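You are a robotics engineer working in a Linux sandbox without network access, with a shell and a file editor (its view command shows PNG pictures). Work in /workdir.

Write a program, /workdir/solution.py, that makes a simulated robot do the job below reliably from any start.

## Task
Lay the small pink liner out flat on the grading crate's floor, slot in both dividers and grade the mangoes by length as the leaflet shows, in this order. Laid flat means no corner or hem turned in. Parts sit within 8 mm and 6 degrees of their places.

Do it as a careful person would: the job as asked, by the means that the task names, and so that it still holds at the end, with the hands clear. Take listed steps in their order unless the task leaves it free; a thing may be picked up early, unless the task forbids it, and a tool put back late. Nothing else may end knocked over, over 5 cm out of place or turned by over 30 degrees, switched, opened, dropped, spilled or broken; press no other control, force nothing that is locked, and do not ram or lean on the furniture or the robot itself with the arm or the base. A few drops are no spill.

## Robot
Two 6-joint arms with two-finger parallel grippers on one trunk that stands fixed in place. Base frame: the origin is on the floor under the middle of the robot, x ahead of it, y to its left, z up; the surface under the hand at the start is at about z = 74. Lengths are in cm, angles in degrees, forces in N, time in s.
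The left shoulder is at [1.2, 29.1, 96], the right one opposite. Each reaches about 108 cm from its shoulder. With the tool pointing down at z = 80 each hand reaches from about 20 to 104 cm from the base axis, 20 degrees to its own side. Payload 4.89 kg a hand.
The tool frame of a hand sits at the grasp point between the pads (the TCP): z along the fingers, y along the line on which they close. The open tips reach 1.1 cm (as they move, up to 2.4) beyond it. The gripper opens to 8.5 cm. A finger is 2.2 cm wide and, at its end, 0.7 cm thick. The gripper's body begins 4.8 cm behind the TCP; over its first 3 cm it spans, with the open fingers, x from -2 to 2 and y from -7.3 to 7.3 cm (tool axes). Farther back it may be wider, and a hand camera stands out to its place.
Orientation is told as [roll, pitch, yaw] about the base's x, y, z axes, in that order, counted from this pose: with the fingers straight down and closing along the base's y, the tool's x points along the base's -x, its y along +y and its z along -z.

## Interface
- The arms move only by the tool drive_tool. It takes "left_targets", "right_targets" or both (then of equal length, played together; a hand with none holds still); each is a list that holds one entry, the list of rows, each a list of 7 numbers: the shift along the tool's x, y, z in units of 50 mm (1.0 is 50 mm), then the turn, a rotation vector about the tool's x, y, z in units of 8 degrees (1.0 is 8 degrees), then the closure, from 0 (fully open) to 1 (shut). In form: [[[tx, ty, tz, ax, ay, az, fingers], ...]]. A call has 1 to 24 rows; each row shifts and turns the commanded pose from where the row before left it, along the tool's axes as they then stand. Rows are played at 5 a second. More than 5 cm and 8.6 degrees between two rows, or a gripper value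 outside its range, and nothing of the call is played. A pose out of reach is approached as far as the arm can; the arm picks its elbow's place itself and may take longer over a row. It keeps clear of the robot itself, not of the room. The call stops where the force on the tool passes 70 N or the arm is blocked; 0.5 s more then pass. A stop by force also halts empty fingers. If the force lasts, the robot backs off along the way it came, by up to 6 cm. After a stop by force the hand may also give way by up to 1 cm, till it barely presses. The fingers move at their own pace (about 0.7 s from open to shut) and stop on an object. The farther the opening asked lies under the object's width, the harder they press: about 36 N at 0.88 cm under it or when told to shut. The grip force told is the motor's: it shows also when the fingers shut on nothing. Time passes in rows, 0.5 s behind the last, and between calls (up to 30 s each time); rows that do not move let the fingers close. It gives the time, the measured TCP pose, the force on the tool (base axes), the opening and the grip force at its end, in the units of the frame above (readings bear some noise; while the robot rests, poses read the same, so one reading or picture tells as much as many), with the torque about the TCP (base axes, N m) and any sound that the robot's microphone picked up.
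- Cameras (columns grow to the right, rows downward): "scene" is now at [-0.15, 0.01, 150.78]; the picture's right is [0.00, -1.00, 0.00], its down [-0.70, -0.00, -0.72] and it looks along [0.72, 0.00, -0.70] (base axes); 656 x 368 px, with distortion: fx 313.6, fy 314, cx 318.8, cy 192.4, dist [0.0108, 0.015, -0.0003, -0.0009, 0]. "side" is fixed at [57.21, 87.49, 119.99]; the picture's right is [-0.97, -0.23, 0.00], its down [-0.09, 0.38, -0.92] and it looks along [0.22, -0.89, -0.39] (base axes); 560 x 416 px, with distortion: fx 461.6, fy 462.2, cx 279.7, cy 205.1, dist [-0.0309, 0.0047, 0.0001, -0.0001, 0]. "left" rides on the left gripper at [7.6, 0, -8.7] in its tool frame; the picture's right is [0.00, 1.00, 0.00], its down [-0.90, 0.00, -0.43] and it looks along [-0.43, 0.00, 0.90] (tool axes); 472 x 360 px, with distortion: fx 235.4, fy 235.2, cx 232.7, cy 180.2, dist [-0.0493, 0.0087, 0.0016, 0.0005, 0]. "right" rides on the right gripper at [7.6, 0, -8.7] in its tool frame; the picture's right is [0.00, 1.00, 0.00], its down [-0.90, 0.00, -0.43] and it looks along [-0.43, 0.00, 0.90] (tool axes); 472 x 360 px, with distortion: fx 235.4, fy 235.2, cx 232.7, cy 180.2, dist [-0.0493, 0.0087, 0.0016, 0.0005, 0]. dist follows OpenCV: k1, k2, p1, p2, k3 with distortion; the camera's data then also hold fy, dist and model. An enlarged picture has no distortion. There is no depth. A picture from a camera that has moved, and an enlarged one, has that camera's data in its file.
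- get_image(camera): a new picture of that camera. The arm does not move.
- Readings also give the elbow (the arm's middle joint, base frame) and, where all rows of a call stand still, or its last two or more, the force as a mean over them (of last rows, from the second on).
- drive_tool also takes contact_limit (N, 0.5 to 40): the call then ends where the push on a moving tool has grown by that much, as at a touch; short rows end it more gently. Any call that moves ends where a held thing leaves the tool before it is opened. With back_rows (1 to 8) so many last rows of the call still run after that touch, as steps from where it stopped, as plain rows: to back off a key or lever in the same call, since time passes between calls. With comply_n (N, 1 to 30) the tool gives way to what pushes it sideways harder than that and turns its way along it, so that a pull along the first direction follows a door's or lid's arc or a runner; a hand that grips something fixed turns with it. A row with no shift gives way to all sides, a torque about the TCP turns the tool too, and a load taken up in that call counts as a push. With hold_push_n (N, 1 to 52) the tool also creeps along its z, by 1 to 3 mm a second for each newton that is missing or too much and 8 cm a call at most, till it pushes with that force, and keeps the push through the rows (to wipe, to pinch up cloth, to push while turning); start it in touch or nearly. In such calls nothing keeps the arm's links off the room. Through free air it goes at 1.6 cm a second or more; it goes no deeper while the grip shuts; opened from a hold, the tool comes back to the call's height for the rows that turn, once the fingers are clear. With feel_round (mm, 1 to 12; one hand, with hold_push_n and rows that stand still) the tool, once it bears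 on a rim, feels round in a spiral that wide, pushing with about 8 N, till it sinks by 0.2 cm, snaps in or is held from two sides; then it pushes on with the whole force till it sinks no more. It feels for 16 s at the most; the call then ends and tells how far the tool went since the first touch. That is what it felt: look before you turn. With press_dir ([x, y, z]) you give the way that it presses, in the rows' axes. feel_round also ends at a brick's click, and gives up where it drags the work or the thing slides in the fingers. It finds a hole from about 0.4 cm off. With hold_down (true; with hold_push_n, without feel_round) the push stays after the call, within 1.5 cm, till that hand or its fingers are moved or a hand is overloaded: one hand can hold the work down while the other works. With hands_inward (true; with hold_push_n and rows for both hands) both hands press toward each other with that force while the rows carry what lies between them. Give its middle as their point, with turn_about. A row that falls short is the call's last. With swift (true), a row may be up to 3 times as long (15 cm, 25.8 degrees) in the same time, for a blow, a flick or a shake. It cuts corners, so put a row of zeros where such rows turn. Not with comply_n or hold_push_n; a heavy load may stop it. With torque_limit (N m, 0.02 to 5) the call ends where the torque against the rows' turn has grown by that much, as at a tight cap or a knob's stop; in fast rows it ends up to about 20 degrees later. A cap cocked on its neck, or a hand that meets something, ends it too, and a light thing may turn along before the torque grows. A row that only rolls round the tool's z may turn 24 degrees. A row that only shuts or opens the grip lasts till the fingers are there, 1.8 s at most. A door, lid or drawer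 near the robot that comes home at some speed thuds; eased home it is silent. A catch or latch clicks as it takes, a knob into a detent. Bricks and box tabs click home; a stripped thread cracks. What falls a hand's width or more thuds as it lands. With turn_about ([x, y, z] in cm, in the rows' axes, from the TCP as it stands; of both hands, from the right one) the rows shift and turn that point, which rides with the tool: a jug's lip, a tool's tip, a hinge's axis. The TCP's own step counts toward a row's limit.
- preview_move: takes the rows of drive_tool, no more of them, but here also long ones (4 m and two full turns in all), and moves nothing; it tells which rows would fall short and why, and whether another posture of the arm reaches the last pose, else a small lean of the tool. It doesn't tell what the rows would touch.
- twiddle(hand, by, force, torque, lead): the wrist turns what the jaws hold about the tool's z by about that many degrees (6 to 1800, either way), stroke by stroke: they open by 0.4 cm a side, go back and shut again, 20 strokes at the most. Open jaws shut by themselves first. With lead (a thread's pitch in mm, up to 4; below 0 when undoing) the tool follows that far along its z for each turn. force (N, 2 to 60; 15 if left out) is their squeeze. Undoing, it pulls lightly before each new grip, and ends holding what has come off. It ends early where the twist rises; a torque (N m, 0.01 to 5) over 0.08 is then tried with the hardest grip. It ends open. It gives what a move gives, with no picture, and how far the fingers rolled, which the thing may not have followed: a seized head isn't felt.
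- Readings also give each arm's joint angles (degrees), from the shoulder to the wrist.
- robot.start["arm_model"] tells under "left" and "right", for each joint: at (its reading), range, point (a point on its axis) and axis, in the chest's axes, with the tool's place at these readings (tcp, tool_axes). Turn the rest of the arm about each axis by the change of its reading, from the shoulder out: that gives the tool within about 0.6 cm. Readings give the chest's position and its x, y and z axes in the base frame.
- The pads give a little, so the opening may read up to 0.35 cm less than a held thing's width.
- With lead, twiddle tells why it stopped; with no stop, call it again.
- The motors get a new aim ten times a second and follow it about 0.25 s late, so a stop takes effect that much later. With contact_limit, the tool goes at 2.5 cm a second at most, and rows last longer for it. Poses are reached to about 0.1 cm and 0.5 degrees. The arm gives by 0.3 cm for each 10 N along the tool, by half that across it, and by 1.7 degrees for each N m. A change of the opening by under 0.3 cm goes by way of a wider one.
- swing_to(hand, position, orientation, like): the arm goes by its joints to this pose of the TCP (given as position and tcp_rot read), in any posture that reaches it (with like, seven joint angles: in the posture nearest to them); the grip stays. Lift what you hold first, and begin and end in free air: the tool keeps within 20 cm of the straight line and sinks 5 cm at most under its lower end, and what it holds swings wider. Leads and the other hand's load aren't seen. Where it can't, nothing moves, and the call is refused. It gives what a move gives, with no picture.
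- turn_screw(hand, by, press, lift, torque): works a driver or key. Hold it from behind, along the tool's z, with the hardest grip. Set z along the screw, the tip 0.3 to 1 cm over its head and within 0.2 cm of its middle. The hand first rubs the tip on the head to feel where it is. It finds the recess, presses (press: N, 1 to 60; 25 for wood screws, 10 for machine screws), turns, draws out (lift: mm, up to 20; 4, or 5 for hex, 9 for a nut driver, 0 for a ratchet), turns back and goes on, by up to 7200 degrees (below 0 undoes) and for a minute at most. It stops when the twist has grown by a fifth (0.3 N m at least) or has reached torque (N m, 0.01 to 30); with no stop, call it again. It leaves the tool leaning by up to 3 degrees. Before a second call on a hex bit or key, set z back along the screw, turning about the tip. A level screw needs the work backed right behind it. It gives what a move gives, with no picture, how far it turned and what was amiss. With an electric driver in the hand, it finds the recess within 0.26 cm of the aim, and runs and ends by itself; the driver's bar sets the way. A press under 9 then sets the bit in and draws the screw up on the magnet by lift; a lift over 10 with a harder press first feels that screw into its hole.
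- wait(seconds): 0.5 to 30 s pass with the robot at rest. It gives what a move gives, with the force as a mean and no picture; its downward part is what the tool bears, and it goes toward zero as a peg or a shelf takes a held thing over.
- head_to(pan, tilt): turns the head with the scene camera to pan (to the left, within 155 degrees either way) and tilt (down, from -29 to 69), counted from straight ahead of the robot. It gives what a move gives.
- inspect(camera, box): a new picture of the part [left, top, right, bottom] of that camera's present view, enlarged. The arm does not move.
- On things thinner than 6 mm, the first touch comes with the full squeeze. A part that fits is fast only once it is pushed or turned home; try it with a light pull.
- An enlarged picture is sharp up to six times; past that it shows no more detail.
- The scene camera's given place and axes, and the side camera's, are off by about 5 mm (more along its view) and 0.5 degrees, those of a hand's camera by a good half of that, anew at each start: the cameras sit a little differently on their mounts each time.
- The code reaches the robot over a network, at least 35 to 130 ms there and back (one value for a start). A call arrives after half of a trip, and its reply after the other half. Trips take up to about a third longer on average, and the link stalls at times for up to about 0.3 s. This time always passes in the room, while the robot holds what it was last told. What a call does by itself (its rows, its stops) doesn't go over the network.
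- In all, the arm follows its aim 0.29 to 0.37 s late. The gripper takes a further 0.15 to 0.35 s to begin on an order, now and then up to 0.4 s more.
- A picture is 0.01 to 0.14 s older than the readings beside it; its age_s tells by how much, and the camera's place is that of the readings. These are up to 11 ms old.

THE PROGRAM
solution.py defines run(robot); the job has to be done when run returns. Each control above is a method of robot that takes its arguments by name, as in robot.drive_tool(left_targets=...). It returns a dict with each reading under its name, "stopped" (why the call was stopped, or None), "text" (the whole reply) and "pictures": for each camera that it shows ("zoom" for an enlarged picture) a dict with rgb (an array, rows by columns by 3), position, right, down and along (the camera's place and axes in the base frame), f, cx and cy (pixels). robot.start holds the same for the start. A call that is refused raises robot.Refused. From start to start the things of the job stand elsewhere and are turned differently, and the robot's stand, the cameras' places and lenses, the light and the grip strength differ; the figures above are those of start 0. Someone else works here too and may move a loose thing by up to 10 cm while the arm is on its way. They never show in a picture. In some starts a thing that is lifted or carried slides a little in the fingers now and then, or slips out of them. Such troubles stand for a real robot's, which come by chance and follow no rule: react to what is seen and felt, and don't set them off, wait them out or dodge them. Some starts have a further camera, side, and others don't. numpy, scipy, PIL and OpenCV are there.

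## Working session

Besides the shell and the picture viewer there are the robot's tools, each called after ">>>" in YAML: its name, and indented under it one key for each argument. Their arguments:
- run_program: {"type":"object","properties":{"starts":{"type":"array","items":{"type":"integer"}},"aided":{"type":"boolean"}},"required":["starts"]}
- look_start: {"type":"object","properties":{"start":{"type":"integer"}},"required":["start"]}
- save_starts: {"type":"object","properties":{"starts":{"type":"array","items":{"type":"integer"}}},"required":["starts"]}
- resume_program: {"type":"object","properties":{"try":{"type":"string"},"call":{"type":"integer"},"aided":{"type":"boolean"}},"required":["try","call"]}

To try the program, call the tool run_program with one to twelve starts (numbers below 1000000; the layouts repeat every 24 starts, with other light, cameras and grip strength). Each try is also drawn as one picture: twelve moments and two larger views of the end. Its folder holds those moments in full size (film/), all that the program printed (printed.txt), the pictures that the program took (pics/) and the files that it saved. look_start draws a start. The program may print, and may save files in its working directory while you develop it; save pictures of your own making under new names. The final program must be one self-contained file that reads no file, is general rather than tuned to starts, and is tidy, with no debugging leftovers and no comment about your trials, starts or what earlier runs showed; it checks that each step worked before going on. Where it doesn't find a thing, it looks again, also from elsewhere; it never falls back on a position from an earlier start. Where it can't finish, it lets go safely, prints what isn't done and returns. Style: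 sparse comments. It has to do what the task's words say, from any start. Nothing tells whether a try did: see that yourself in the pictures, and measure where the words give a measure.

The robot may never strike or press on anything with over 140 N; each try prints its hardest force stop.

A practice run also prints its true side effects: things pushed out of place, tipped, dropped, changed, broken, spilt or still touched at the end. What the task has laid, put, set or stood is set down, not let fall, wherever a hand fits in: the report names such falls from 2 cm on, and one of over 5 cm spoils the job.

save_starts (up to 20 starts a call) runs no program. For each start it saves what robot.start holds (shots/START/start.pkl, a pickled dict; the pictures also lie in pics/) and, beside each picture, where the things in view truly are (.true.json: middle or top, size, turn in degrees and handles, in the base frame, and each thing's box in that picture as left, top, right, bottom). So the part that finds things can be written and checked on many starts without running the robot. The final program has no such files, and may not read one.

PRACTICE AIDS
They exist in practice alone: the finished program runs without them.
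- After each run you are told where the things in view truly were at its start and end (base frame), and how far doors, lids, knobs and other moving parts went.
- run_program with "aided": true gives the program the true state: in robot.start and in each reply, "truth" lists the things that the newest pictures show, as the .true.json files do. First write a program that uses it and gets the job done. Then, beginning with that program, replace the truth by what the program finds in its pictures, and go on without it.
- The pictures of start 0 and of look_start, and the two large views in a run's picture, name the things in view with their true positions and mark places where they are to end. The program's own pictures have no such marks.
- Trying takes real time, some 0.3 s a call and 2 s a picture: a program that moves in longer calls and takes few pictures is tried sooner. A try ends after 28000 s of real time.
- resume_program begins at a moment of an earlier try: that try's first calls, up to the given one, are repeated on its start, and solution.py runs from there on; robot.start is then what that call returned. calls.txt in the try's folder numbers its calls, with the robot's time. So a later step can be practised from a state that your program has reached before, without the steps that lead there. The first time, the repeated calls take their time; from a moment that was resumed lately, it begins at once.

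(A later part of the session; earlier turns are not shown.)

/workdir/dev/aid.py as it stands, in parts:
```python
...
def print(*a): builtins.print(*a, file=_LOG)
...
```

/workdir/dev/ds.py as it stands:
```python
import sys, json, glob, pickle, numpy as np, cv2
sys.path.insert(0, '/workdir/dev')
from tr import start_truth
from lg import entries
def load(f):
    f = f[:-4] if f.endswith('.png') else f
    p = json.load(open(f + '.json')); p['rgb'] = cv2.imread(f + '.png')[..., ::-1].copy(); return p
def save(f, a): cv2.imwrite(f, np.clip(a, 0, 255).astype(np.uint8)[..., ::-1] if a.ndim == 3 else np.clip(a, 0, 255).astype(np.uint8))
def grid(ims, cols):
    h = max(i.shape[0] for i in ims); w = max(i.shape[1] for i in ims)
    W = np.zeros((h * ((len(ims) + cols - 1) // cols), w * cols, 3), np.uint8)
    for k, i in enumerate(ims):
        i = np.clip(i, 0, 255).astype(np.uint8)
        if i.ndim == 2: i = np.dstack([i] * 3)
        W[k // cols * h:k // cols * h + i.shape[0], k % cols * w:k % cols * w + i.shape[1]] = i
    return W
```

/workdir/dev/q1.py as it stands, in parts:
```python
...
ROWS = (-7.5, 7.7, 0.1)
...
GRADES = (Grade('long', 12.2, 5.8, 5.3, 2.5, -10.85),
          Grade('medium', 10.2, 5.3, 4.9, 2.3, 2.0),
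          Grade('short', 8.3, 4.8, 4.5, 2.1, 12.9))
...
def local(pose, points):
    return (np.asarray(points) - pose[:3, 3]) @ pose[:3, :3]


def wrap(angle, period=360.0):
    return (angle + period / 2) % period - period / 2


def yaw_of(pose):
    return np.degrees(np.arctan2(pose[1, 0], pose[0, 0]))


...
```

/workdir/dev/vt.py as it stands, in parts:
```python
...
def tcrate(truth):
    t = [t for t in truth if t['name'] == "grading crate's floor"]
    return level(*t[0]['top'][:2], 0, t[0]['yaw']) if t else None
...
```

>>> run_program:
  starts: [123,124,127,130,132,133,135,136,138,139,140,142]
  aided: true

```text
start 123: the program ran to its end; ended at 901 s after 368 calls; force stops 0; side effects: none; picture: runs/034_start123/film.png
truly, at the start (base frame, cm): small pink liner middle [80.0, 35.5, 74.1], its own corners [[63.9, 24.5, 74.0], [96.9, 25.6, 74.0], [96.1, 46.5, 74.0], [63.2, 45.4, 74.0]], 100% lying open; grading crate's floor top [79.0, -8.0, 74.8], turned -90.0 degrees; crate divider middle [82.4, 19.9, 79.1], turned -8.0 degrees; crate divider middle [81.9, 16.4, 79.1], turned -8.0 degrees; long netted mango middle [68.1, -34.4, 76.5], turned 5.0 degrees; long netted mango middle [102.9, -44.0, 76.5], turned -175.0 degrees; long netted mango middle [81.2, -53.0, 76.5], turned 2.0 degrees; medium netted mango middle [83.6, -33.5, 76.3], turned 179.0 degrees; medium netted mango middle [69.0, -43.3, 76.3], turned -1.0 degrees; medium netted mango middle [102.2, -53.4, 76.3], turned -15.0 degrees; short netted mango middle [99.2, -35.0, 76.1], turned -1.0 degrees; short netted mango middle [85.8, -41.7, 76.1], turned 169.0 degrees; short netted mango middle [66.8, -54.6, 76.1], turned 159.0 degrees; grading crate middle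 [79.0, -8.0, 79.5], turned -90.0 degrees; divider holder middle [82.1, 18.2, 75.1], turned -8.0 degrees
truly, at the end (base frame, cm): small pink liner middle [79.1, -7.8, 74.9], its own corners [[68.5, 8.6, 74.8], [68.6, -24.4, 74.8], [89.6, -24.3, 74.8], [89.4, 8.7, 75.2]], 100% lying open; grading crate's floor top [79.1, -7.9, 74.8], turned -90.0 degrees; crate divider middle [79.2, -4.1, 79.5], turned 0.0 degrees; crate divider middle [79.1, -15.8, 79.5], turned 0.0 degrees; long netted mango middle [79.0, 2.9, 77.3], turned -90.0 degrees; long netted mango middle [86.5, 2.9, 77.3], turned -90.0 degrees; long netted mango middle [71.5, 3.0, 77.3], turned -89.0 degrees; medium netted mango middle [79.2, -9.9, 77.1], turned -89.0 degrees; medium netted mango middle [71.6, -9.9, 77.1], turned -89.0 degrees; medium netted mango middle [86.6, -9.8, 77.1], turned -91.0 degrees; short netted mango middle [79.0, -20.9, 76.9], turned -89.0 degrees; short netted mango middle [71.6, -20.8, 76.9], turned -90.0 degrees; short netted mango middle [86.8, -20.8, 76.9], turned -90.0 degrees

start 124: the program ran to its end; ended at 849 s after 358 calls; force stops 0; side effects: none; picture: runs/034_start124/film.png
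truly, at the start (base frame, cm): small pink liner middle [85.0, 40.5, 74.1], its own corners [[68.9, 29.5, 74.0], [101.9, 30.6, 74.0], [101.1, 51.5, 74.0], [68.2, 50.4, 74.0]], 100% lying open; grading crate's floor top [84.0, -3.0, 74.8], turned -90.0 degrees; crate divider middle [80.6, 25.9, 79.1], turned -3.0 degrees; crate divider middle [80.5, 22.3, 79.1], turned -3.0 degrees; long netted mango middle [73.3, -30.3, 76.5], turned 3.0 degrees; long netted mango middle [98.8, -39.2, 76.5], turned 178.0 degrees; long netted mango middle [85.5, -50.9, 76.5], turned -17.0 degrees; medium netted mango middle [89.5, -30.9, 76.3], turned 179.0 degrees; medium netted mango middle [73.2, -38.8, 76.3], turned -4.0 degrees; medium netted mango middle [102.5, -50.8, 76.3], turned 25.0 degrees; short netted mango middle [102.9, -29.6, 76.1], turned -15.0 degrees; short netted mango middle [86.2, -41.6, 76.1], turned -180.0 degrees; short netted mango middle [72.1, -46.9, 76.1], turned -180.0 degrees; grading crate middle [84.0, -3.0, 79.5], turned -90.0 degrees; divider holder middle [80.5, 24.1, 75.1], turned -3.0 degrees
truly, at the end (base frame, cm): small pink liner middle [84.1, -3.0, 74.9], its own corners [[73.7, 13.6, 74.8], [73.5, -19.4, 74.8], [94.5, -19.5, 74.8], [94.6, 13.4, 75.2]], 100% lying open; grading crate's floor top [84.0, -2.9, 74.8], turned -90.0 degrees; crate divider middle [84.0, 1.0, 79.5], turned 0.0 degrees; crate divider middle [83.9, -10.7, 79.5], turned 0.0 degrees; long netted mango middle [84.1, 8.2, 77.3], turned -90.0 degrees; long netted mango middle [76.7, 7.8, 77.3], turned -90.0 degrees; long netted mango middle [91.5, 7.9, 77.3], turned -91.0 degrees; medium netted mango middle [76.6, -5.0, 77.1], turned -91.0 degrees; medium netted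 mango middle [91.6, -4.8, 77.1], turned -93.0 degrees; medium netted mango middle [84.3, -4.8, 77.1], turned -90.0 degrees; short netted mango middle [84.0, -15.7, 76.9], turned -89.0 degrees; short netted mango middle [76.4, -15.8, 76.9], turned -86.0 degrees; short netted mango middle [91.7, -15.9, 76.9], turned -90.0 degrees

start 127: the program ran to its end; ended at 41 s after 28 calls; force stops 0; side effects: none; picture: runs/034_start127/film.png
truly, at the start (base frame, cm): small pink liner middle [80.0, 30.5, 74.1], its own corners [[63.9, 19.5, 74.0], [96.9, 20.7, 74.0], [96.1, 41.5, 74.0], [63.1, 40.4, 74.0]], 100% lying open; grading crate's floor top [79.0, -13.0, 74.8], turned -90.0 degrees; crate divider middle [90.6, 16.1, 79.1], turned 3.0 degrees; crate divider middle [90.8, 12.5, 79.1], turned 3.0 degrees; long netted mango middle [70.9, -38.4, 76.5], turned 3.0 degrees; long netted mango middle [93.1, -48.4, 76.5], turned -179.0 degrees; long netted mango middle [81.1, -60.0, 76.5], turned 4.0 degrees; medium netted mango middle [85.0, -39.7, 76.3], turned 178.0 degrees; medium netted mango middle [68.2, -48.0, 76.3], turned -6.0 degrees; medium netted mango middle [101.9, -59.4, 76.3], turned -3.0 degrees; short netted mango middle [99.6, -36.1, 76.1], turned 2.0 degrees; short netted mango middle [79.6, -49.3, 76.1], turned -180.0 degrees; short netted mango middle [65.5, -57.0, 76.1], turned 178.0 degrees; grading crate middle [79.0, -13.0, 79.5], turned -90.0 degrees; divider holder middle [90.7, 14.3, 75.1], turned 3.0 degrees
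truly, at the end (base frame, cm): small pink liner middle [80.0, 30.5, 74.1], its own corners [[63.9, 19.5, 74.0], [96.9, 20.7, 74.0], [96.1, 41.5, 74.0], [63.1, 40.4, 74.0]], 100% lying open; grading crate's floor top [79.0, -13.0, 74.8], turned -90.0 degrees; crate divider middle [90.6, 16.1, 79.1], turned 3.0 degrees; crate divider middle [90.8, 12.5, 79.1], turned 3.0 degrees; long netted mango middle [70.9, -38.4, 76.5], turned 3.0 degrees; long netted mango middle [93.1, -48.4, 76.5], turned -179.0 degrees; long netted mango middle [81.1, -60.0, 76.5], turned 4.0 degrees; medium netted mango middle [85.0, -39.7, 76.3], turned 178.0 degrees; medium netted mango middle [68.2, -48.0, 76.3], turned -6.0 degrees; medium netted mango middle [101.9, -59.4, 76.3], turned -3.0 degrees; short netted mango middle [99.6, -36.1, 76.1], turned 2.0 degrees; short netted mango middle [79.6, -49.3, 76.1], turned -180.0 degrees; short netted mango middle [65.5, -57.0, 76.1], turned 178.0 degrees
Not done: laying the liner, slotting in the dividers, grading the mangoes (the crate cannot be found).

start 130: the program ran to its end; ended at 1345 s after 562 calls; force stops 0; side effects: none; picture: runs/034_start130/film.png
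truly, at the start (base frame, cm): small pink liner middle [80.0, 40.5, 74.1], its own corners [[63.9, 29.5, 74.0], [96.8, 30.7, 74.0], [96.1, 51.5, 74.0], [63.1, 50.4, 74.0]], 100% lying open; grading crate's floor top [79.0, -3.0, 74.8], turned -90.0 degrees; crate divider middle [77.3, 25.9, 79.1], turned -11.0 degrees; crate divider middle [76.7, 22.4, 79.1], turned -11.0 degrees; long netted mango middle [67.8, -29.0, 76.5], turned -3.0 degrees; long netted mango middle [96.6, -39.7, 76.5], turned -174.0 degrees; long netted mango middle [80.9, -47.2, 76.5], turned -2.0 degrees; medium netted mango middle [81.6, -29.0, 76.3], turned -176.0 degrees; medium netted mango middle [68.3, -38.8, 76.3], turned -4.0 degrees; medium netted mango middle [104.7, -48.4, 76.3], turned 4.0 degrees; short netted mango middle [104.3, -29.6, 76.1], turned -15.0 degrees; short netted mango middle [79.9, -38.4, 76.1], turned -174.0 degrees; short netted mango middle [68.0, -52.5, 76.1], turned 172.0 degrees; grading crate middle [79.0, -3.0, 79.5], turned -90.0 degrees; divider holder middle [77.0, 24.1, 75.1], turned -11.0 degrees
truly, at the end (base frame, cm): small pink liner middle [78.8, -2.7, 74.8], its own corners [[68.1, 13.6, 74.8], [68.5, -19.4, 74.8], [89.5, -19.1, 74.8], [89.1, 13.9, 74.8]], 100% lying open; grading crate's floor top [78.9, -2.8, 74.8], turned -89.0 degrees; crate divider middle [79.1, 1.1, 79.5], turned 0.0 degrees; crate divider middle [78.9, -10.7, 79.5], turned 0.0 degrees; long netted mango middle [79.0, 8.1, 77.3], turned -90.0 degrees; long netted mango middle [86.3, 7.9, 77.3], turned -92.0 degrees; long netted mango middle [71.3, 7.8, 77.3], turned -89.0 degrees; medium netted mango middle [79.3, -5.1, 77.1], turned -90.0 degrees; medium netted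 mango middle [71.4, -4.8, 77.1], turned -88.0 degrees; medium netted mango middle [87.1, -4.8, 77.1], turned -92.0 degrees; short netted mango middle [78.9, -15.8, 76.9], turned -84.0 degrees; short netted mango middle [71.2, -15.6, 76.9], turned -87.0 degrees; short netted mango middle [86.6, -15.3, 76.9], turned -89.0 degrees; divider holder middle [77.0, 23.9, 75.1], turned -11.0 degrees

start 132: the program ran to its end; ended at 867 s after 374 calls; force stops 0; side effects: none; picture: runs/034_start132/film.png
truly, at the start (base frame, cm): small pink liner middle [80.0, 35.5, 74.1], its own corners [[63.9, 24.5, 74.0], [96.9, 25.6, 74.0], [96.1, 46.5, 74.0], [63.2, 45.4, 74.0]], 100% lying open; grading crate's floor top [79.0, -8.0, 74.8], turned -90.0 degrees; crate divider middle [88.7, 21.0, 79.1], turned -12.0 degrees; crate divider middle [88.0, 17.5, 79.1], turned -12.0 degrees; long netted mango middle [70.7, -33.4, 76.5], turned 6.0 degrees; long netted mango middle [93.2, -44.2, 76.5], turned 177.0 degrees; long netted mango middle [80.7, -53.8, 76.5], turned -19.0 degrees; medium netted mango middle [84.3, -35.2, 76.3], turned -178.0 degrees; medium netted mango middle [68.2, -44.1, 76.3], turned 2.0 degrees; medium netted mango middle [98.0, -53.2, 76.3], turned 12.0 degrees; short netted mango middle [97.0, -33.3, 76.1], turned 1.0 degrees; short netted mango middle [80.3, -43.9, 76.1], turned 174.0 degrees; short netted mango middle [68.1, -57.4, 76.1], turned -180.0 degrees
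truly, at the end (base frame, cm): small pink liner middle [79.0, -8.3, 74.8], its own corners [[68.6, 8.2, 74.8], [68.4, -24.8, 74.8], [89.4, -24.9, 74.8], [89.5, 8.1, 74.8]], 100% lying open; grading crate's floor top [79.0, -8.2, 74.8], turned -90.0 degrees; crate divider middle [79.1, -4.3, 79.5], turned 0.0 degrees; crate divider middle [79.1, -16.0, 79.5], turned 0.0 degrees; long netted mango middle [79.2, 2.8, 77.3], turned -90.0 degrees; long netted mango middle [86.6, 2.8, 77.3], turned -91.0 degrees; long netted mango middle [71.4, 2.6, 77.3], turned -89.0 degrees; medium netted mango middle [86.5, -9.8, 77.1], turned -89.0 degrees; medium netted mango middle [71.6, -9.9, 77.1], turned -91.0 degrees; medium netted mango middle [79.1, -10.2, 77.1], turned -90.0 degrees; short netted mango middle [78.9, -20.9, 76.9], turned -88.0 degrees; short netted mango middle [71.5, -20.9, 76.9], turned -87.0 degrees; short netted mango middle [86.6, -20.9, 76.9], turned -91.0 degrees

start 133: the program ran to its end; ended at 907 s after 361 calls; force stops 0; side effects: none; picture: runs/034_start133/film.png
truly, at the start (base frame, cm): small pink liner middle [80.0, 30.5, 74.1], its own corners [[63.9, 19.5, 74.0], [96.9, 20.7, 74.0], [96.1, 41.5, 74.0], [63.1, 40.4, 74.0]], 100% lying open; grading crate's floor top [80.1, -18.0, 74.8], turned -5.0 degrees; crate divider middle [86.7, 12.2, 79.1], turned -11.0 degrees; crate divider middle [86.0, 8.7, 79.1], turned -11.0 degrees; long netted mango middle [69.2, -39.8, 76.5], turned 3.0 degrees; long netted mango middle [95.0, -48.9, 76.5], turned -177.0 degrees; long netted mango middle [80.0, -58.9, 76.5], turned 3.0 degrees; medium netted mango middle [83.6, -39.7, 76.3], turned 180.0 degrees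; medium netted mango middle [67.0, -47.7, 76.3], turned 3.0 degrees; medium netted mango middle [94.5, -59.4, 76.3], turned 25.0 degrees; short netted mango middle [102.2, -40.1, 76.1], turned -7.0 degrees; short netted mango middle [82.2, -48.0, 76.1], turned -164.0 degrees; short netted mango middle [66.4, -57.1, 76.1], turned 170.0 degrees
truly, at the end (base frame, cm): small pink liner middle [80.2, -18.0, 74.8], its own corners [[62.8, -26.9, 74.8], [95.7, -29.9, 74.8], [97.5, -9.0, 74.8], [64.7, -6.0, 74.8]], 100% lying open; grading crate's floor top [80.2, -18.0, 74.8], turned -5.0 degrees; crate divider middle [76.3, -17.7, 79.5], turned -95.0 degrees; crate divider middle [88.0, -18.6, 79.5], turned -95.0 degrees; long netted mango middle [69.2, -17.0, 77.3], turned -6.0 degrees; long netted mango middle [69.7, -9.3, 77.3], turned -6.0 degrees; long netted mango middle [68.7, -24.5, 77.3], turned -4.0 degrees; medium netted mango middle [81.9, -18.2, 77.1], turned -6.0 degrees; medium netted mango middle [81.2, -25.6, 77.1], turned -4.0 degrees; medium netted mango middle [83.0, -10.8, 77.1], turned -5.0 degrees; short netted mango middle [93.1, -19.3, 76.9], turned -3.0 degrees; short netted mango middle [93.6, -11.5, 76.9], turned -4.0 degrees; short netted mango middle [92.4, -26.6, 76.9], turned -1.0 degrees

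start 135: the program ran to its end; ended at 729 s after 323 calls; force stops 0; side effects: none; picture: runs/034_start135/film.png
truly, at the start (base frame, cm): small pink liner middle [80.0, 40.5, 74.1], its own corners [[63.9, 29.5, 74.0], [96.8, 30.7, 74.0], [96.1, 51.5, 74.0], [63.1, 50.4, 74.0]], 100% lying open; grading crate's floor top [79.0, -3.0, 74.8], turned -90.0 degrees; crate divider middle [87.8, 25.8, 79.1], turned -8.0 degrees; crate divider middle [87.3, 22.2, 79.1], turned -8.0 degrees; long netted mango middle [67.8, -28.4, 76.5], turned 4.0 degrees; long netted mango middle [93.8, -39.2, 76.5], turned 178.0 degrees; long netted mango middle [80.9, -52.2, 76.5], turned -4.0 degrees; medium netted mango middle [81.8, -29.2, 76.3], turned 164.0 degrees; medium netted mango middle [68.6, -37.1, 76.3], turned -9.0 degrees; medium netted mango middle [95.7, -49.0, 76.3], turned -18.0 degrees; short netted mango middle [98.2, -28.4, 76.1], turned 2.0 degrees; short netted mango middle [81.6, -39.6, 76.1], turned -180.0 degrees; short netted mango middle [66.9, -47.0, 76.1], turned 169.0 degrees; grading crate middle [79.0, -3.0, 79.5], turned -90.0 degrees
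truly, at the end (base frame, cm): small pink liner middle [78.9, -3.2, 74.9], its own corners [[68.4, 13.3, 75.0], [68.5, -19.7, 74.8], [89.5, -19.6, 74.8], [89.2, 13.4, 75.1]], 100% lying open; grading crate's floor top [79.1, -3.1, 74.8], turned -90.0 degrees; crate divider middle [79.0, 0.8, 79.5], turned 0.0 degrees; crate divider middle [79.0, -10.9, 79.5], turned 0.0 degrees; long netted mango middle [79.2, 7.8, 77.3], turned -89.0 degrees; long netted mango middle [86.4, 7.6, 77.3], turned -90.0 degrees; long netted mango middle [71.6, 8.0, 77.3], turned -91.0 degrees; medium netted mango middle [71.6, -5.3, 77.1], turned -90.0 degrees; medium netted mango middle [79.1, -5.1, 77.1], turned -89.0 degrees; medium netted mango middle [86.5, -4.7, 77.1], turned -92.0 degrees; short netted mango middle [78.9, -15.9, 76.9], turned -89.0 degrees; short netted mango middle [86.6, -16.1, 76.9], turned -90.0 degrees; short netted mango middle [71.6, -15.9, 76.9], turned -90.0 degrees

start 136: the program ran to its end; ended at 839 s after 354 calls; force stops 0; side effects: none; picture: runs/034_start136/film.png
truly, at the start (base frame, cm): small pink liner middle [80.0, 40.5, 74.1], its own corners [[63.9, 29.5, 74.0], [96.9, 30.6, 74.0], [96.1, 51.5, 74.0], [63.2, 50.4, 74.0]], 100% lying open; grading crate's floor top [80.1, -4.1, 74.8], turned -179.0 degrees; crate divider middle [76.3, 18.8, 79.1], turned 9.0 degrees; crate divider middle [76.8, 15.3, 79.1], turned 9.0 degrees; long netted mango middle [69.2, -27.8, 76.5], turned 24.0 degrees; long netted mango middle [96.2, -39.6, 76.5], turned 176.0 degrees; long netted mango middle [80.3, -47.8, 76.5], turned -3.0 degrees; medium netted mango middle [83.6, -28.6, 76.3], turned 173.0 degrees;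 medium netted mango middle [67.9, -38.3, 76.3], turned -3.0 degrees; medium netted mango middle [98.0, -51.4, 76.3], turned 8.0 degrees; short netted mango middle [102.2, -28.0, 76.1], turned -33.0 degrees; short netted mango middle [80.1, -38.0, 76.1], turned 178.0 degrees; short netted mango middle [65.1, -49.0, 76.1], turned 175.0 degrees; grading crate middle [80.1, -4.1, 79.5], turned -179.0 degrees; divider holder middle [76.6, 17.1, 75.1], turned 9.0 degrees
truly, at the end (base frame, cm): small pink liner middle [80.0, -4.0, 74.9], its own corners [[63.6, -14.7, 74.8], [96.6, -14.3, 74.8], [96.4, 6.7, 74.8], [63.4, 6.3, 74.8]], 100% lying open; grading crate's floor top [80.1, -4.1, 74.8], turned -179.0 degrees; crate divider middle [72.2, -4.3, 79.5], turned -89.0 degrees; crate divider middle [83.9, -3.9, 79.5], turned -89.0 degrees; long netted mango middle [91.1, -11.6, 77.3], turned -177.0 degrees; long netted mango middle [90.8, 3.4, 77.3], turned -179.0 degrees; long netted mango middle [90.9, -4.1, 77.3], turned -179.0 degrees; medium netted mango middle [78.1, 3.4, 77.1], turned -178.0 degrees; medium netted mango middle [78.3, -11.5, 77.1], turned -178.0 degrees; medium netted mango middle [77.7, -4.2, 77.1], turned -178.0 degrees; short netted mango middle [66.8, -4.5, 76.9], turned -179.0 degrees; short netted mango middle [67.2, 3.2, 76.9], turned -180.0 degrees; short netted mango middle [67.2, -12.0, 76.9], turned -179.0 degrees

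start 138: the program ran to its end; ended at 833 s after 352 calls; force stops 0; side effects: none; picture: runs/034_start138/film.png
truly, at the start (base frame, cm): small pink liner middle [80.0, 40.5, 74.1], its own corners [[63.9, 29.5, 74.0], [96.9, 30.6, 74.0], [96.1, 51.5, 74.0], [63.2, 50.4, 74.0]], 100% lying open; grading crate's floor top [79.0, -3.0, 74.8], turned -90.0 degrees; crate divider middle [90.0, 25.7, 79.1], turned 1.0 degrees; crate divider middle [90.0, 22.1, 79.1], turned 1.0 degrees; long netted mango middle [67.3, -29.0, 76.5], turned 5.0 degrees; long netted mango middle [97.6, -38.9, 76.5], turned 178.0 degrees; long netted mango middle [80.6, -52.1, 76.5], turned 2.0 degrees; medium netted mango middle [82.4, -29.9, 76.3], turned 172.0 degrees; medium netted mango middle [68.2, -38.1, 76.3], turned -10.0 degrees; medium netted mango middle [94.7, -52.6, 76.3], turned 37.0 degrees; short netted mango middle [102.2, -28.9, 76.1], turned 8.0 degrees; short netted mango middle [81.9, -41.5, 76.1], turned -153.0 degrees; short netted mango middle [66.6, -49.2, 76.1], turned -157.0 degrees; grading crate middle [79.0, -3.0, 79.5], turned -90.0 degrees
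truly, at the end (base frame, cm): small pink liner middle [79.3, -3.0, 74.9], its own corners [[68.8, 13.5, 74.8], [69.0, -19.5, 74.8], [90.0, -19.4, 74.8], [89.6, 13.6, 75.2]], 100% lying open; grading crate's floor top [79.6, -3.1, 74.8], turned -91.0 degrees; crate divider middle [79.7, 0.9, 79.5], turned 0.0 degrees; crate divider middle [79.4, -10.9, 79.5], turned -1.0 degrees; long netted mango middle [79.9, 7.8, 77.3], turned -91.0 degrees; long netted mango middle [72.3, 7.9, 77.3], turned -91.0 degrees; long netted mango middle [87.4, 7.5, 77.3], turned -91.0 degrees; medium netted mango middle [72.1, -5.1, 77.1], turned -91.0 degrees; medium netted mango middle [87.1, -5.1, 77.1], turned -90.0 degrees; medium netted mango middle [79.7, -5.4, 77.1], turned -91.0 degrees; short netted mango middle [79.3, -15.9, 76.9], turned -88.0 degrees; short netted mango middle [71.9, -15.7, 76.9], turned -90.0 degrees; short netted mango middle [87.1, -16.2, 76.9], turned -92.0 degrees

start 139: the program ran to its end; ended at 818 s after 344 calls; force stops 0; side effects: none; picture: runs/034_start139/film.png
truly, at the start (base frame, cm): small pink liner middle [80.0, 30.5, 74.1], its own corners [[63.9, 19.5, 74.0], [96.9, 20.6, 74.0], [96.1, 41.5, 74.0], [63.2, 40.4, 74.0]], 100% lying open; grading crate's floor top [79.0, -13.0, 74.8], turned -90.0 degrees; crate divider middle [74.5, 17.0, 79.1], turned -3.0 degrees; crate divider middle [74.3, 13.4, 79.1], turned -3.0 degrees; long netted mango middle [69.7, -40.2, 76.5], turned 2.0 degrees; long netted mango middle [94.5, -49.4, 76.5], turned 176.0 degrees; long netted mango middle [80.1, -59.7, 76.5], turned 2.0 degrees; medium netted mango middle [84.4, -38.9, 76.3], turned -174.0 degrees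; medium netted mango middle [69.1, -48.4, 76.3], turned -6.0 degrees; medium netted mango middle [97.1, -58.9, 76.3], turned 22.0 degrees; short netted mango middle [102.4, -39.4, 76.1], turned -5.0 degrees; short netted mango middle [81.1, -50.6, 76.1], turned 173.0 degrees; short netted mango middle [67.3, -59.5, 76.1], turned 178.0 degrees; divider holder middle [74.4, 15.2, 75.1], turned -3.0 degrees; grading crate middle [79.0, -13.0, 79.5], turned -90.0 degrees
truly, at the end (base frame, cm): small pink liner middle [79.2, -12.9, 74.9], its own corners [[68.9, 3.8, 74.8], [68.5, -29.2, 74.8], [89.5, -29.5, 74.8], [89.8, 3.5, 75.0]], 100% lying open; grading crate's floor top [79.5, -12.8, 74.8], turned -91.0 degrees; crate divider middle [79.7, -8.9, 79.5], turned -1.0 degrees; crate divider middle [79.5, -20.6, 79.5], turned -1.0 degrees; long netted mango middle [79.8, -1.8, 77.3], turned -91.0 degrees; long netted mango middle [87.3, -2.2, 77.3], turned -92.0 degrees; long netted mango middle [72.4, -1.9, 77.3], turned -90.0 degrees; medium netted mango middle [72.1, -14.7, 77.1], turned -89.0 degrees; medium netted mango middle [87.3, -14.9, 77.1], turned -92.0 degrees; medium netted mango middle [79.7, -14.8, 77.1], turned -90.0 degrees; short netted mango middle [79.7, -25.8, 76.9], turned -91.0 degrees; short netted mango middle [72.0, -25.5, 76.9], turned -86.0 degrees; short netted mango middle [87.4, -25.9, 76.9], turned -92.0 degrees

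start 140: the program ran to its end; ended at 829 s after 353 calls; force stops 0; side effects: none; picture: runs/034_start140/film.png
truly, at the start (base frame, cm): small pink liner middle [80.0, 40.5, 74.1], its own corners [[63.9, 29.5, 74.0], [96.8, 30.7, 74.0], [96.1, 51.5, 74.0], [63.1, 50.4, 74.0]], 100% lying open; grading crate's floor top [79.0, -3.0, 74.8], turned -90.0 degrees; crate divider middle [79.9, 25.5, 79.1], turned 4.0 degrees; crate divider middle [80.1, 21.9, 79.1], turned 4.0 degrees; long netted mango middle [70.2, -30.6, 76.5], turned 2.0 degrees; long netted mango middle [94.2, -39.1, 76.5], turned -176.0 degrees; long netted mango middle [80.5, -49.2, 76.5], turned -5.0 degrees; medium netted mango middle [84.3, -30.1, 76.3], turned -178.0 degrees; medium netted mango middle [67.8, -39.0, 76.3], turned -5.0 degrees; medium netted mango middle [95.9, -47.5, 76.3], turned 6.0 degrees; short netted mango middle [98.0, -30.5, 76.1], turned -12.0 degrees; short netted mango middle [81.4, -38.7, 76.1], turned 178.0 degrees; short netted mango middle [66.9, -51.9, 76.1], turned -165.0 degrees; grading crate middle [79.0, -3.0, 79.5], turned -90.0 degrees; divider holder middle [80.0, 23.7, 75.1], turned 4.0 degrees
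truly, at the end (base frame, cm): small pink liner middle [78.7, -2.8, 74.9], its own corners [[67.6, 13.3, 74.8], [68.9, -19.7, 74.9], [89.9, -18.9, 74.8], [88.5, 14.1, 75.1]], 100% lying open; grading crate's floor top [79.2, -2.8, 74.8], turned -90.0 degrees; crate divider middle [79.0, 1.1, 79.5], turned 0.0 degrees; crate divider middle [79.2, -10.7, 79.5], turned 0.0 degrees; long netted mango middle [79.2, 8.0, 77.3], turned -90.0 degrees; long netted mango middle [71.7, 8.2, 77.3], turned -90.0 degrees; long netted mango middle [86.9, 8.0, 77.3], turned -91.0 degrees; medium netted mango middle [79.4, -4.9, 77.1], turned -89.0 degrees; medium netted mango middle [71.8, -5.0, 77.1], turned -89.0 degrees; medium netted mango middle [86.6, -5.1, 77.1], turned -88.0 degrees; short netted mango middle [86.9, -16.0, 76.9], turned -90.0 degrees; short netted mango middle [72.0, -15.7, 76.9], turned -87.0 degrees; short netted mango middle [79.2, -15.4, 76.9], turned -89.0 degrees

start 142: the program ran to its end; ended at 816 s after 345 calls; force stops 0; side effects: grade short0 broken; picture: runs/034_start142/film.png
truly, at the start (base frame, cm): small pink liner middle [80.0, 35.5, 74.1], its own corners [[63.9, 24.5, 74.0], [96.8, 25.7, 74.0], [96.1, 46.5, 74.0], [63.1, 45.4, 74.0]], 100% lying open; grading crate's floor top [79.0, -8.0, 74.8], turned -90.0 degrees; crate divider middle [79.4, 20.0, 79.1], turned -7.0 degrees; crate divider middle [78.9, 16.4, 79.1], turned -7.0 degrees; long netted mango middle [69.3, -33.8, 76.5], turned -4.0 degrees; long netted mango middle [93.8, -44.2, 76.5], turned 178.0 degrees; long netted mango middle [80.7, -53.6, 76.5], turned -5.0 degrees; medium netted mango middle [82.8, -33.5, 76.3], turned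 177.0 degrees; medium netted mango middle [68.1, -43.3, 76.3], turned 1.0 degrees; medium netted mango middle [98.8, -53.7, 76.3], turned -23.0 degrees; short netted mango middle [98.2, -35.2, 76.1], turned 13.0 degrees; short netted mango middle [81.1, -44.2, 76.1], turned -177.0 degrees; short netted mango middle [67.9, -56.4, 76.1], turned -174.0 degrees; grading crate middle [79.0, -8.0, 79.5], turned -90.0 degrees; divider holder middle [79.1, 18.2, 75.1], turned -7.0 degrees
truly, at the end (base frame, cm): small pink liner middle [78.8, -7.9, 74.9], its own corners [[68.0, 8.4, 74.8], [68.7, -24.6, 74.8], [89.7, -24.1, 74.8], [88.8, 8.8, 74.8]], 100% lying open; grading crate's floor top [79.1, -8.0, 74.8], turned -90.0 degrees; crate divider middle [79.1, -4.0, 79.5], turned 0.0 degrees; crate divider middle [79.3, -15.8, 79.5], turned 0.0 degrees; long netted mango middle [79.1, 3.0, 77.3], turned -90.0 degrees; long netted mango middle [71.4, 3.0, 77.3], turned -89.0 degrees; long netted mango middle [86.8, 2.9, 77.3], turned -90.0 degrees; medium netted mango middle [71.6, -10.2, 77.1], turned -90.0 degrees; medium netted mango middle [86.8, -10.0, 77.2], turned -90.0 degrees; medium netted mango middle [79.2, -9.8, 77.1], turned -89.0 degrees; short netted mango middle [78.8, -21.0, 76.9], turned -87.0 degrees; short netted mango middle [71.5, -20.8, 76.9], turned -90.0 degrees; short netted mango middle [86.7, -20.9, 76.9], turned -90.0 degrees
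```

```bash
cd /workdir; cat > dev/score.py <<'E'
import sys,re,glob; sys.path.insert(0,'/workdir/dev')
from vt import *
for r in sorted(glob.glob('/workdir/runs/%s_*'%sys.argv[1])):
    L=pickle.load(open(r+'/log.pkl','rb')); T=L[-1]['truth']; C=tcrate(T); log=open(r+'/log.txt').read()
    if C is None: print(r[-9:],'no truth'); continue
    out=[]
    for t in T:
        if 'mango' in t['name']:
            g=[g for g in GRADES if t['name'].startswith(g.name)][0]; x,y,_=local(C,t['centre'])
            out.append((np.hypot(x-g.bay,min(abs(y-r) for r in ROWS)),abs(wrap(t['yaw']-yaw_of(C))),t['tilt']-(16 if g.name=='short' else 6)))
    o=np.array(out); lin=[t for t in T if 'liner' in t['name']][0]; K=local(C,np.array(lin['own_corners'])); d=K[1]+K[2]-K[0]-K[3]
    print(r.split('start')[1],'n%d'%len(o),'pos %.2f yaw %.1f tilt %d'%(o[:,0].max(),o[:,1].max(),abs(o[:,2]).max()),'| liner %.2f %.1f'%(np.hypot(*K.mean(0)[:2]),wrap(np.degrees(np.arctan2(d[1],d[0])),180)),
      '| carries',log.count('CARRY ')-log.count('CARRY FAILED'),'failed',log.count('CARRY FAILED'),'left',log.count('left the tool'),'slides',log.count('touch slide'),'div',log.count('take_divider ('),'pics',len(L),open(r+'/printed.txt').read().strip()[-60:])
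E
python3 dev/score.py 034; cat runs/034_start127/log.txt | cut -c1-160; grep -h "grip_softly" runs/034_start142/log.txt | cut -c1-80; grep -h "  ! " runs/034_start*/log.txt | grep -v "touch \"stopped" | cut -c1-220
```

```text
123 n9 pos 0.30 yaw 1.0 tilt 12 | liner 0.09 0.3 | carries 14 failed 0 left 0 slides 2 div 2 pics 77 
124 n9 pos 0.25 yaw 4.0 tilt 10 | liner 0.11 -0.3 | carries 15 failed 0 left 0 slides 2 div 2 pics 73 
127 n9 pos 57.88 yaw 94.0 tilt 0 | liner 43.54 -88.0 | carries 0 failed 0 left 0 slides 0 div 0 pics 11 e dividers, grading the mangoes (the crate cannot be found).
130 n9 pos 0.49 yaw 5.0 tilt 9 | liner 0.11 -0.3 | carries 27 failed 0 left 0 slides 2 div 2 pics 103 
132 n9 pos 0.45 yaw 3.0 tilt 10 | liner 0.15 -0.3 | carries 14 failed 0 left 0 slides 2 div 2 pics 77 
133 n9 pos 0.37 yaw 4.0 tilt 9 | liner 0.06 -0.2 | carries 14 failed 0 left 0 slides 2 div 3 pics 70 
135 n9 pos 0.50 yaw 2.0 tilt 1 | liner 0.21 0.3 | carries 11 failed 0 left 0 slides 2 div 2 pics 65 
136 n9 pos 0.41 yaw 2.0 tilt 14 | liner 0.14 -0.3 | carries 12 failed 0 left 0 slides 2 div 2 pics 70 
138 n9 pos 0.30 yaw 3.0 tilt 12 | liner 0.29 1.5 | carries 15 failed 0 left 0 slides 1 div 2 pics 70 
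139 n9 pos 0.43 yaw 5.0 tilt 2 | liner 0.33 0.4 | carries 12 failed 1 left 0 slides 2 div 2 pics 69 
140 n9 pos 0.42 yaw 3.0 tilt 9 | liner 0.48 2.3 | carries 13 failed 0 left 0 slides 2 div 2 pics 69 
142 n9 pos 0.41 yaw 3.0 tilt 11 | liner 0.32 1.4 | carries 13 failed 0 left 0 slides 2 div 2 pics 68 
   10 c6 p1 see_crate None sup 0.37 seen 0.57
   12 c8 p2 see_crate None sup 0.36 seen 0.61
   20 c14 p4 see_crate None sup 0.34 seen 0.68
   22 c16 p5 see_crate None sup 0.32 seen 0.89
   26 c20 p7 see_crate None sup 0.37 seen 0.65
   29 c22 p8 see_crate None sup 0.38 seen 0.78
   40 END
  290 c133 p29 grip_softly (True, 'w 5.32 of 5.8', 10.1)
  339 c151 p32 grip_softly (True, 'w 5.46 of 5.8', 13.3)
  382 c167 p35 grip_softly (True, 'w 5.41 of 5.8', 15.8)
  424 c185 p38 grip_softly (True, 'w 5.31 of 5.8', 9.7)
  472 c203 p41 grip_softly (True, 'w 4.89 of 5.3', 11.0)
  512 c219 p44 grip_softly (True, 'w 4.95 of 5.3', 16.4)
  549 c233 p46 grip_softly (True, 'w 4.95 of 5.3', 13.6)
  590 c249 p49 grip_softly (True, 'w 4.84 of 5.3', 11.4)
  630 c267 p52 grip_softly (True, 'w 4.43 of 4.8', 10.4)
  670 c283 p55 grip_softly (True, 'w 4.43 of 4.8', 12.4)
  713 c299 p57 grip_softly (True, 'w 4.47 of 4.8', 13.9)
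  751 c314 p60 grip_softly (True, 'w 4.39 of 4.8', 9.3)
  788 c329 p62 grip_softly (True, 'w 4.36 of 4.8', 6.1)
  351   ! left call 151 travel None time_s: 350.6 left_position: [82.51, 8.33, 88.05] left_tcp_rot: [19.9, 5.9, 91.5] left_force: [0.8, -1.2, -0.6] left_ft_torque: [0.04, 0.04, -0.01] left_gripper [82.51, 8.33, 88.05] [0
  352   ! left call 152 travel None time_s: 351.7 left_position: [82.62, 8.27, 87.46] left_tcp_rot: [19.9, 5.9, 91.5] left_force: [0.1, 0.5, -0.6] left_ft_torque: [0.03, -0.02, -0.01] left_gripper [82.62, 8.27, 87.46] [0
```

```bash
cd /workdir; grep -E "CARRY|see_mangoes.*<|grip_softly|see_crate" runs/034_start130/log.txt | tail -62 | sed -E 's/ [0-9.-]+ ([0-9.-]+\))/ \1/g' | cut -c1-175
```

```text
  476 c210 p44 grip_softly (True, 'w 4.98 of 5.3', 11.6)
  490 c217 p45 see_mangoes med<-0.09 -7.67 3.1> e[-0.0 -0.2 -1 t6]
  496 CARRY medium (81.57 -28.93 -175.5) -> (93.14 -38.65 -175.5) right -0.80 [  0.  16. 180.] call 219
  508 c225 p47 grip_softly (True, 'w 4.96 of 5.3', 11.7)
  532 CARRY medium (93.20 -38.54 -174.9) -> (86.69 -4.88 -89.7) right -0.45 [  0. -20. 180.] call 236
  547 c242 p50 grip_softly (True, 'w 5.00 of 5.3', 11.3)
  571 c251 p51 see_mangoes med<-0.35 7.51 -0.5> e[-0.1 -0.0 1 t6] med<-0.09 -7.63 2.9> e[-0.0 -0.1 -1 t6]
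  582 CARRY medium (104.71 -48.37 4.3) -> (93.14 -38.65 4.3) right -0.64 [-24.   0.  -0.] call 254
  597 c260 p53 grip_softly (True, 'w 4.91 of 5.3', 11.7)
  621 CARRY medium (93.29 -38.58 5.5) -> (79.09 -4.92 -89.7) right -0.29 [ 0.  0. -0.] call 271
  637 c278 p56 grip_softly (True, 'w 4.92 of 5.3', 9.2)
  656 c286 p57 see_mangoes med<-0.37 7.51 -0.6> e[-0.1 -0.0 1 t6] med<-0.12 -7.61 2.9> e[-0.1 -0.1 -1 t6] med<-0.18 -0.19 -1.1> e[-0.1 -0.1 -2 t6]
  664 CARRY short (79.85 -38.41 -173.4) -> (71.54 -15.86 -89.7) right -0.44 [  0.  16. 180.] call 289
  676 c295 p59 grip_softly (True, 'w 4.45 of 4.8', 9.4)
  700 c304 p60 see_mangoes sho<-0.10 -7.57 -5.9> e[0.1 -0.1 -4 t14]
  700 CARRY short (71.47 -15.76 -95.7) -> (71.54 -15.86 -89.7) right -0.47 [  0.  20. 180.] call 304
  717 c310 p61 grip_softly (True, 'w 4.35 of 4.8', 6.7)
  731 c317 p62 see_mangoes sho<-0.21 -7.72 -0.7> e[0.0 -0.1 -2 t14]
  736 CARRY short (67.94 -52.51 173.4) -> (86.74 -15.78 -89.7) right -0.45 [  0. -20. 180.] call 319
  746 c324 p64 grip_softly (True, 'w 4.49 of 4.8', 13.0)
  772 c334 p65 see_mangoes sho<-0.38 7.72 -0.5> e[0.0 0.1 -0 t17] sho<-0.16 -7.71 -1.2> e[0.1 -0.1 -3 t14]
  782 CARRY short (104.32 -29.57 -13.8) -> (93.14 -38.65 -13.8) right -0.63 [-24.   0.  -0.] call 337
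  798 c343 p67 grip_softly (True, 'w 4.46 of 4.8', 10.6)
  822 CARRY short (93.22 -38.74 -15.0) -> (79.14 -15.82 -89.7) right -0.28 [ 0.  0. -0.] call 354
  837 c360 p70 grip_softly (True, 'w 4.42 of 4.8', 8.8)
  856 c369 p71 see_mangoes sho<-0.41 7.70 -0.4> e[-0.0 0.0 -0 t17] sho<-0.18 -7.70 -1.1> e[0.1 -0.1 -3 t14] sho<-0.22 -0.11 -5.1> e[-0.0 -0.2 -6 t17]
  856 CARRY short (78.93 -15.60 -94.8) -> (79.14 -15.82 -89.7) right -0.30 [  0.   0. 180.] call 369
  873 c375 p72 grip_softly (True, 'w 4.46 of 4.8', 9.7)
  887 c382 p73 see_mangoes sho<-0.38 7.70 -0.7> e[0.0 0.0 -0 t17] sho<-0.17 -7.70 -1.0> e[0.1 -0.1 -3 t14] sho<0.12 -0.21 0.2> e[0.0 -0.2 -4 t18]
  891 c385 p74 see_mangoes lon<-0.06 7.53 -1.2> e[-0.0 -0.0 1 t5] lon<0.16 -7.50 -0.7> e[-0.0 -0.1 -0 t5] lon<0.46 -0.78 -1.4> e[0.0 -0.1 -2 t15]
  891 CARRY long (78.15 7.46 -91.2) -> (79.03 7.93 -89.7) left -2.47 [-6. -8. -0.] call 385
  909 c391 p75 grip_softly (True, 'w 5.41 of 5.8', 10.6)
  924 c399 p76 see_mangoes lon<0.18 -8.61 -1.6> e[0.1 -0.2 -0 t15] lon<-0.07 7.53 -1.2> e[-0.0 -0.0 1 t5] lon<0.15 -0.11 -1.1> e[0.0 -0.2 -2 t15]
  924 CARRY long (78.82 7.78 -90.8) -> (92.81 -47.71 149.2) right -2.29 [  0.  -4. 180.] call 399
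  941 c405 p77 grip_softly (True, 'w 5.45 of 5.8', 9.7)
  968 CARRY long (70.32 7.71 -91.3) -> (71.43 7.89 -89.7) left -2.66 [  0. -24.  -0.] call 415
  990 c423 p79 grip_softly (True, 'w 5.27 of 5.8', 3.9)
 1006 c431 p80 see_mangoes lon<-0.18 7.20 -0.8> e[-0.0 -0.1 1 t5] lon<0.13 -7.83 -0.7> e[0.0 -0.2 -1 t15]
 1006 CARRY long (86.13 8.15 -90.5) -> (86.63 7.97 -89.7) right -0.48 [  0. -24. 180.] call 431
 1024 c438 p81 grip_softly (True, 'w 5.43 of 5.8', 10.0)
 1038 c445 p82 see_mangoes lon<0.04 7.34 -0.8> e[-0.0 -0.0 2 t6] lon<0.10 -7.80 -0.5> e[0.0 -0.2 -1 t15]
 1047 CARRY long (92.51 -47.72 149.9) -> (79.03 7.93 -89.7) right -0.54 [  0.  -4. 180.] call 448
 1063 c454 p84 grip_softly (True, 'w 5.48 of 5.8', 11.6)
 1089 c464 p85 see_mangoes lon<0.12 -7.76 -0.2> e[0.0 -0.1 -1 t15] lon<0.06 7.32 -0.6> e[-0.0 -0.1 2 t6] lon<-0.13 -0.01 -1.4> e[0.0 -0.2 -1 t14]
 1091 c466 p86 see_mangoes med<-0.47 7.27 -0.5> e[-0.1 -0.0 1 t6] med<-0.10 -7.82 3.6> e[-0.1 -0.1 -0 t6] med<0.02 -0.94 -2.6> e[0.0 -0.1 -2 t15]
 1091 CARRY medium (86.26 -4.41 -90.2) -> (86.69 -4.88 -89.7) right -1.45 [  0. -16. 180.] call 466
 1110 c472 p87 grip_softly (True, 'w 4.90 of 5.3', 11.1)
 1123 c479 p88 see_mangoes med<0.41 7.21 0.3> e[-0.1 0.0 1 t16] med<-0.13 -7.82 3.6> e[-0.1 -0.1 -0 t6] med<-0.02 -0.94 -2.6> e[0.0 -0.2 -2 t15]
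 1123 CARRY medium (86.20 -5.30 -89.4) -> (93.14 -38.65 -149.4) right -1.35 [  0. -12. 180.] call 479
 1142 c485 p89 grip_softly (True, 'w 4.89 of 5.3', 8.1)
 1164 CARRY medium (78.05 -4.91 -92.4) -> (86.36 -50.42 147.6) right -0.89 [  0.  16. 180.] call 493
 1182 c499 p91 grip_softly (True, 'w 4.87 of 5.3', 8.4)
 1208 CARRY medium (71.17 -4.83 -86.1) -> (71.49 -4.96 -89.7) right -0.50 [ -6.  20. 180.] call 509
 1223 c514 p93 grip_softly (True, 'w 4.95 of 5.3', 11.5)
 1236 c521 p94 see_mangoes med<-0.12 -7.71 0.8> e[0.0 -0.1 -1 t6]
 1247 CARRY medium (86.17 -50.23 149.2) -> (86.69 -4.88 -89.7) right -0.45 [  0. -20. 180.] call 524
 1263 c530 p96 grip_softly (True, 'w 4.93 of 5.3', 11.2)
 1290 c540 p97 see_mangoes med<-0.11 8.13 -2.8> e[-0.0 0.0 -1 t14] med<-0.15 -7.69 0.9> e[0.0 -0.1 -1 t6]
 1300 CARRY medium (93.08 -38.79 -149.6) -> (79.09 -4.92 -89.7) right -0.28 [  0.   0. 180.] call 543
 1314 c549 p99 grip_softly (True, 'w 4.91 of 5.3', 9.7)
 1338 c558 p100 see_mangoes med<-0.10 8.12 -2.6> e[-0.0 0.0 -0 t14] med<-0.13 -7.67 0.3> e[0.0 -0.1 -1 t6] med<0.20 0.12 -2.8> e[0.0 -0.2 -3 t14]
 1340 c560 p101 see_mangoes sho<-0.24 -7.91 0.2> e[0.0 -0.1 -2 t14] sho<-0.54 7.57 0.6> e[-0.1 0.0 -0 t17] sho<0.04 -0.32 1.2> e[0.0 -0.2 -5 t18]
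```

```bash
cd /workdir; ls; wc -l dev/q1.py dev/q2.py dev/q3.py dev/dbg.py solution.py; cat dev/build.sh
```

```text
__pycache__
dev
pics
runs
shots
solution.py
start0
   509 dev/q1.py
   379 dev/q2.py
   358 dev/q3.py
    96 dev/dbg.py
  1342 solution.py
  2684 total
#!/bin/bash
cd /workdir
if [ "$1" = final ]; then cat dev/q1.py dev/q2.py dev/q3.py > solution.py; else cat dev/q1.py dev/q2.py dev/q3.py dev/dbg.py $2 > solution.py; fi
python3 -m py_compile solution.py && wc -l solution.py
```

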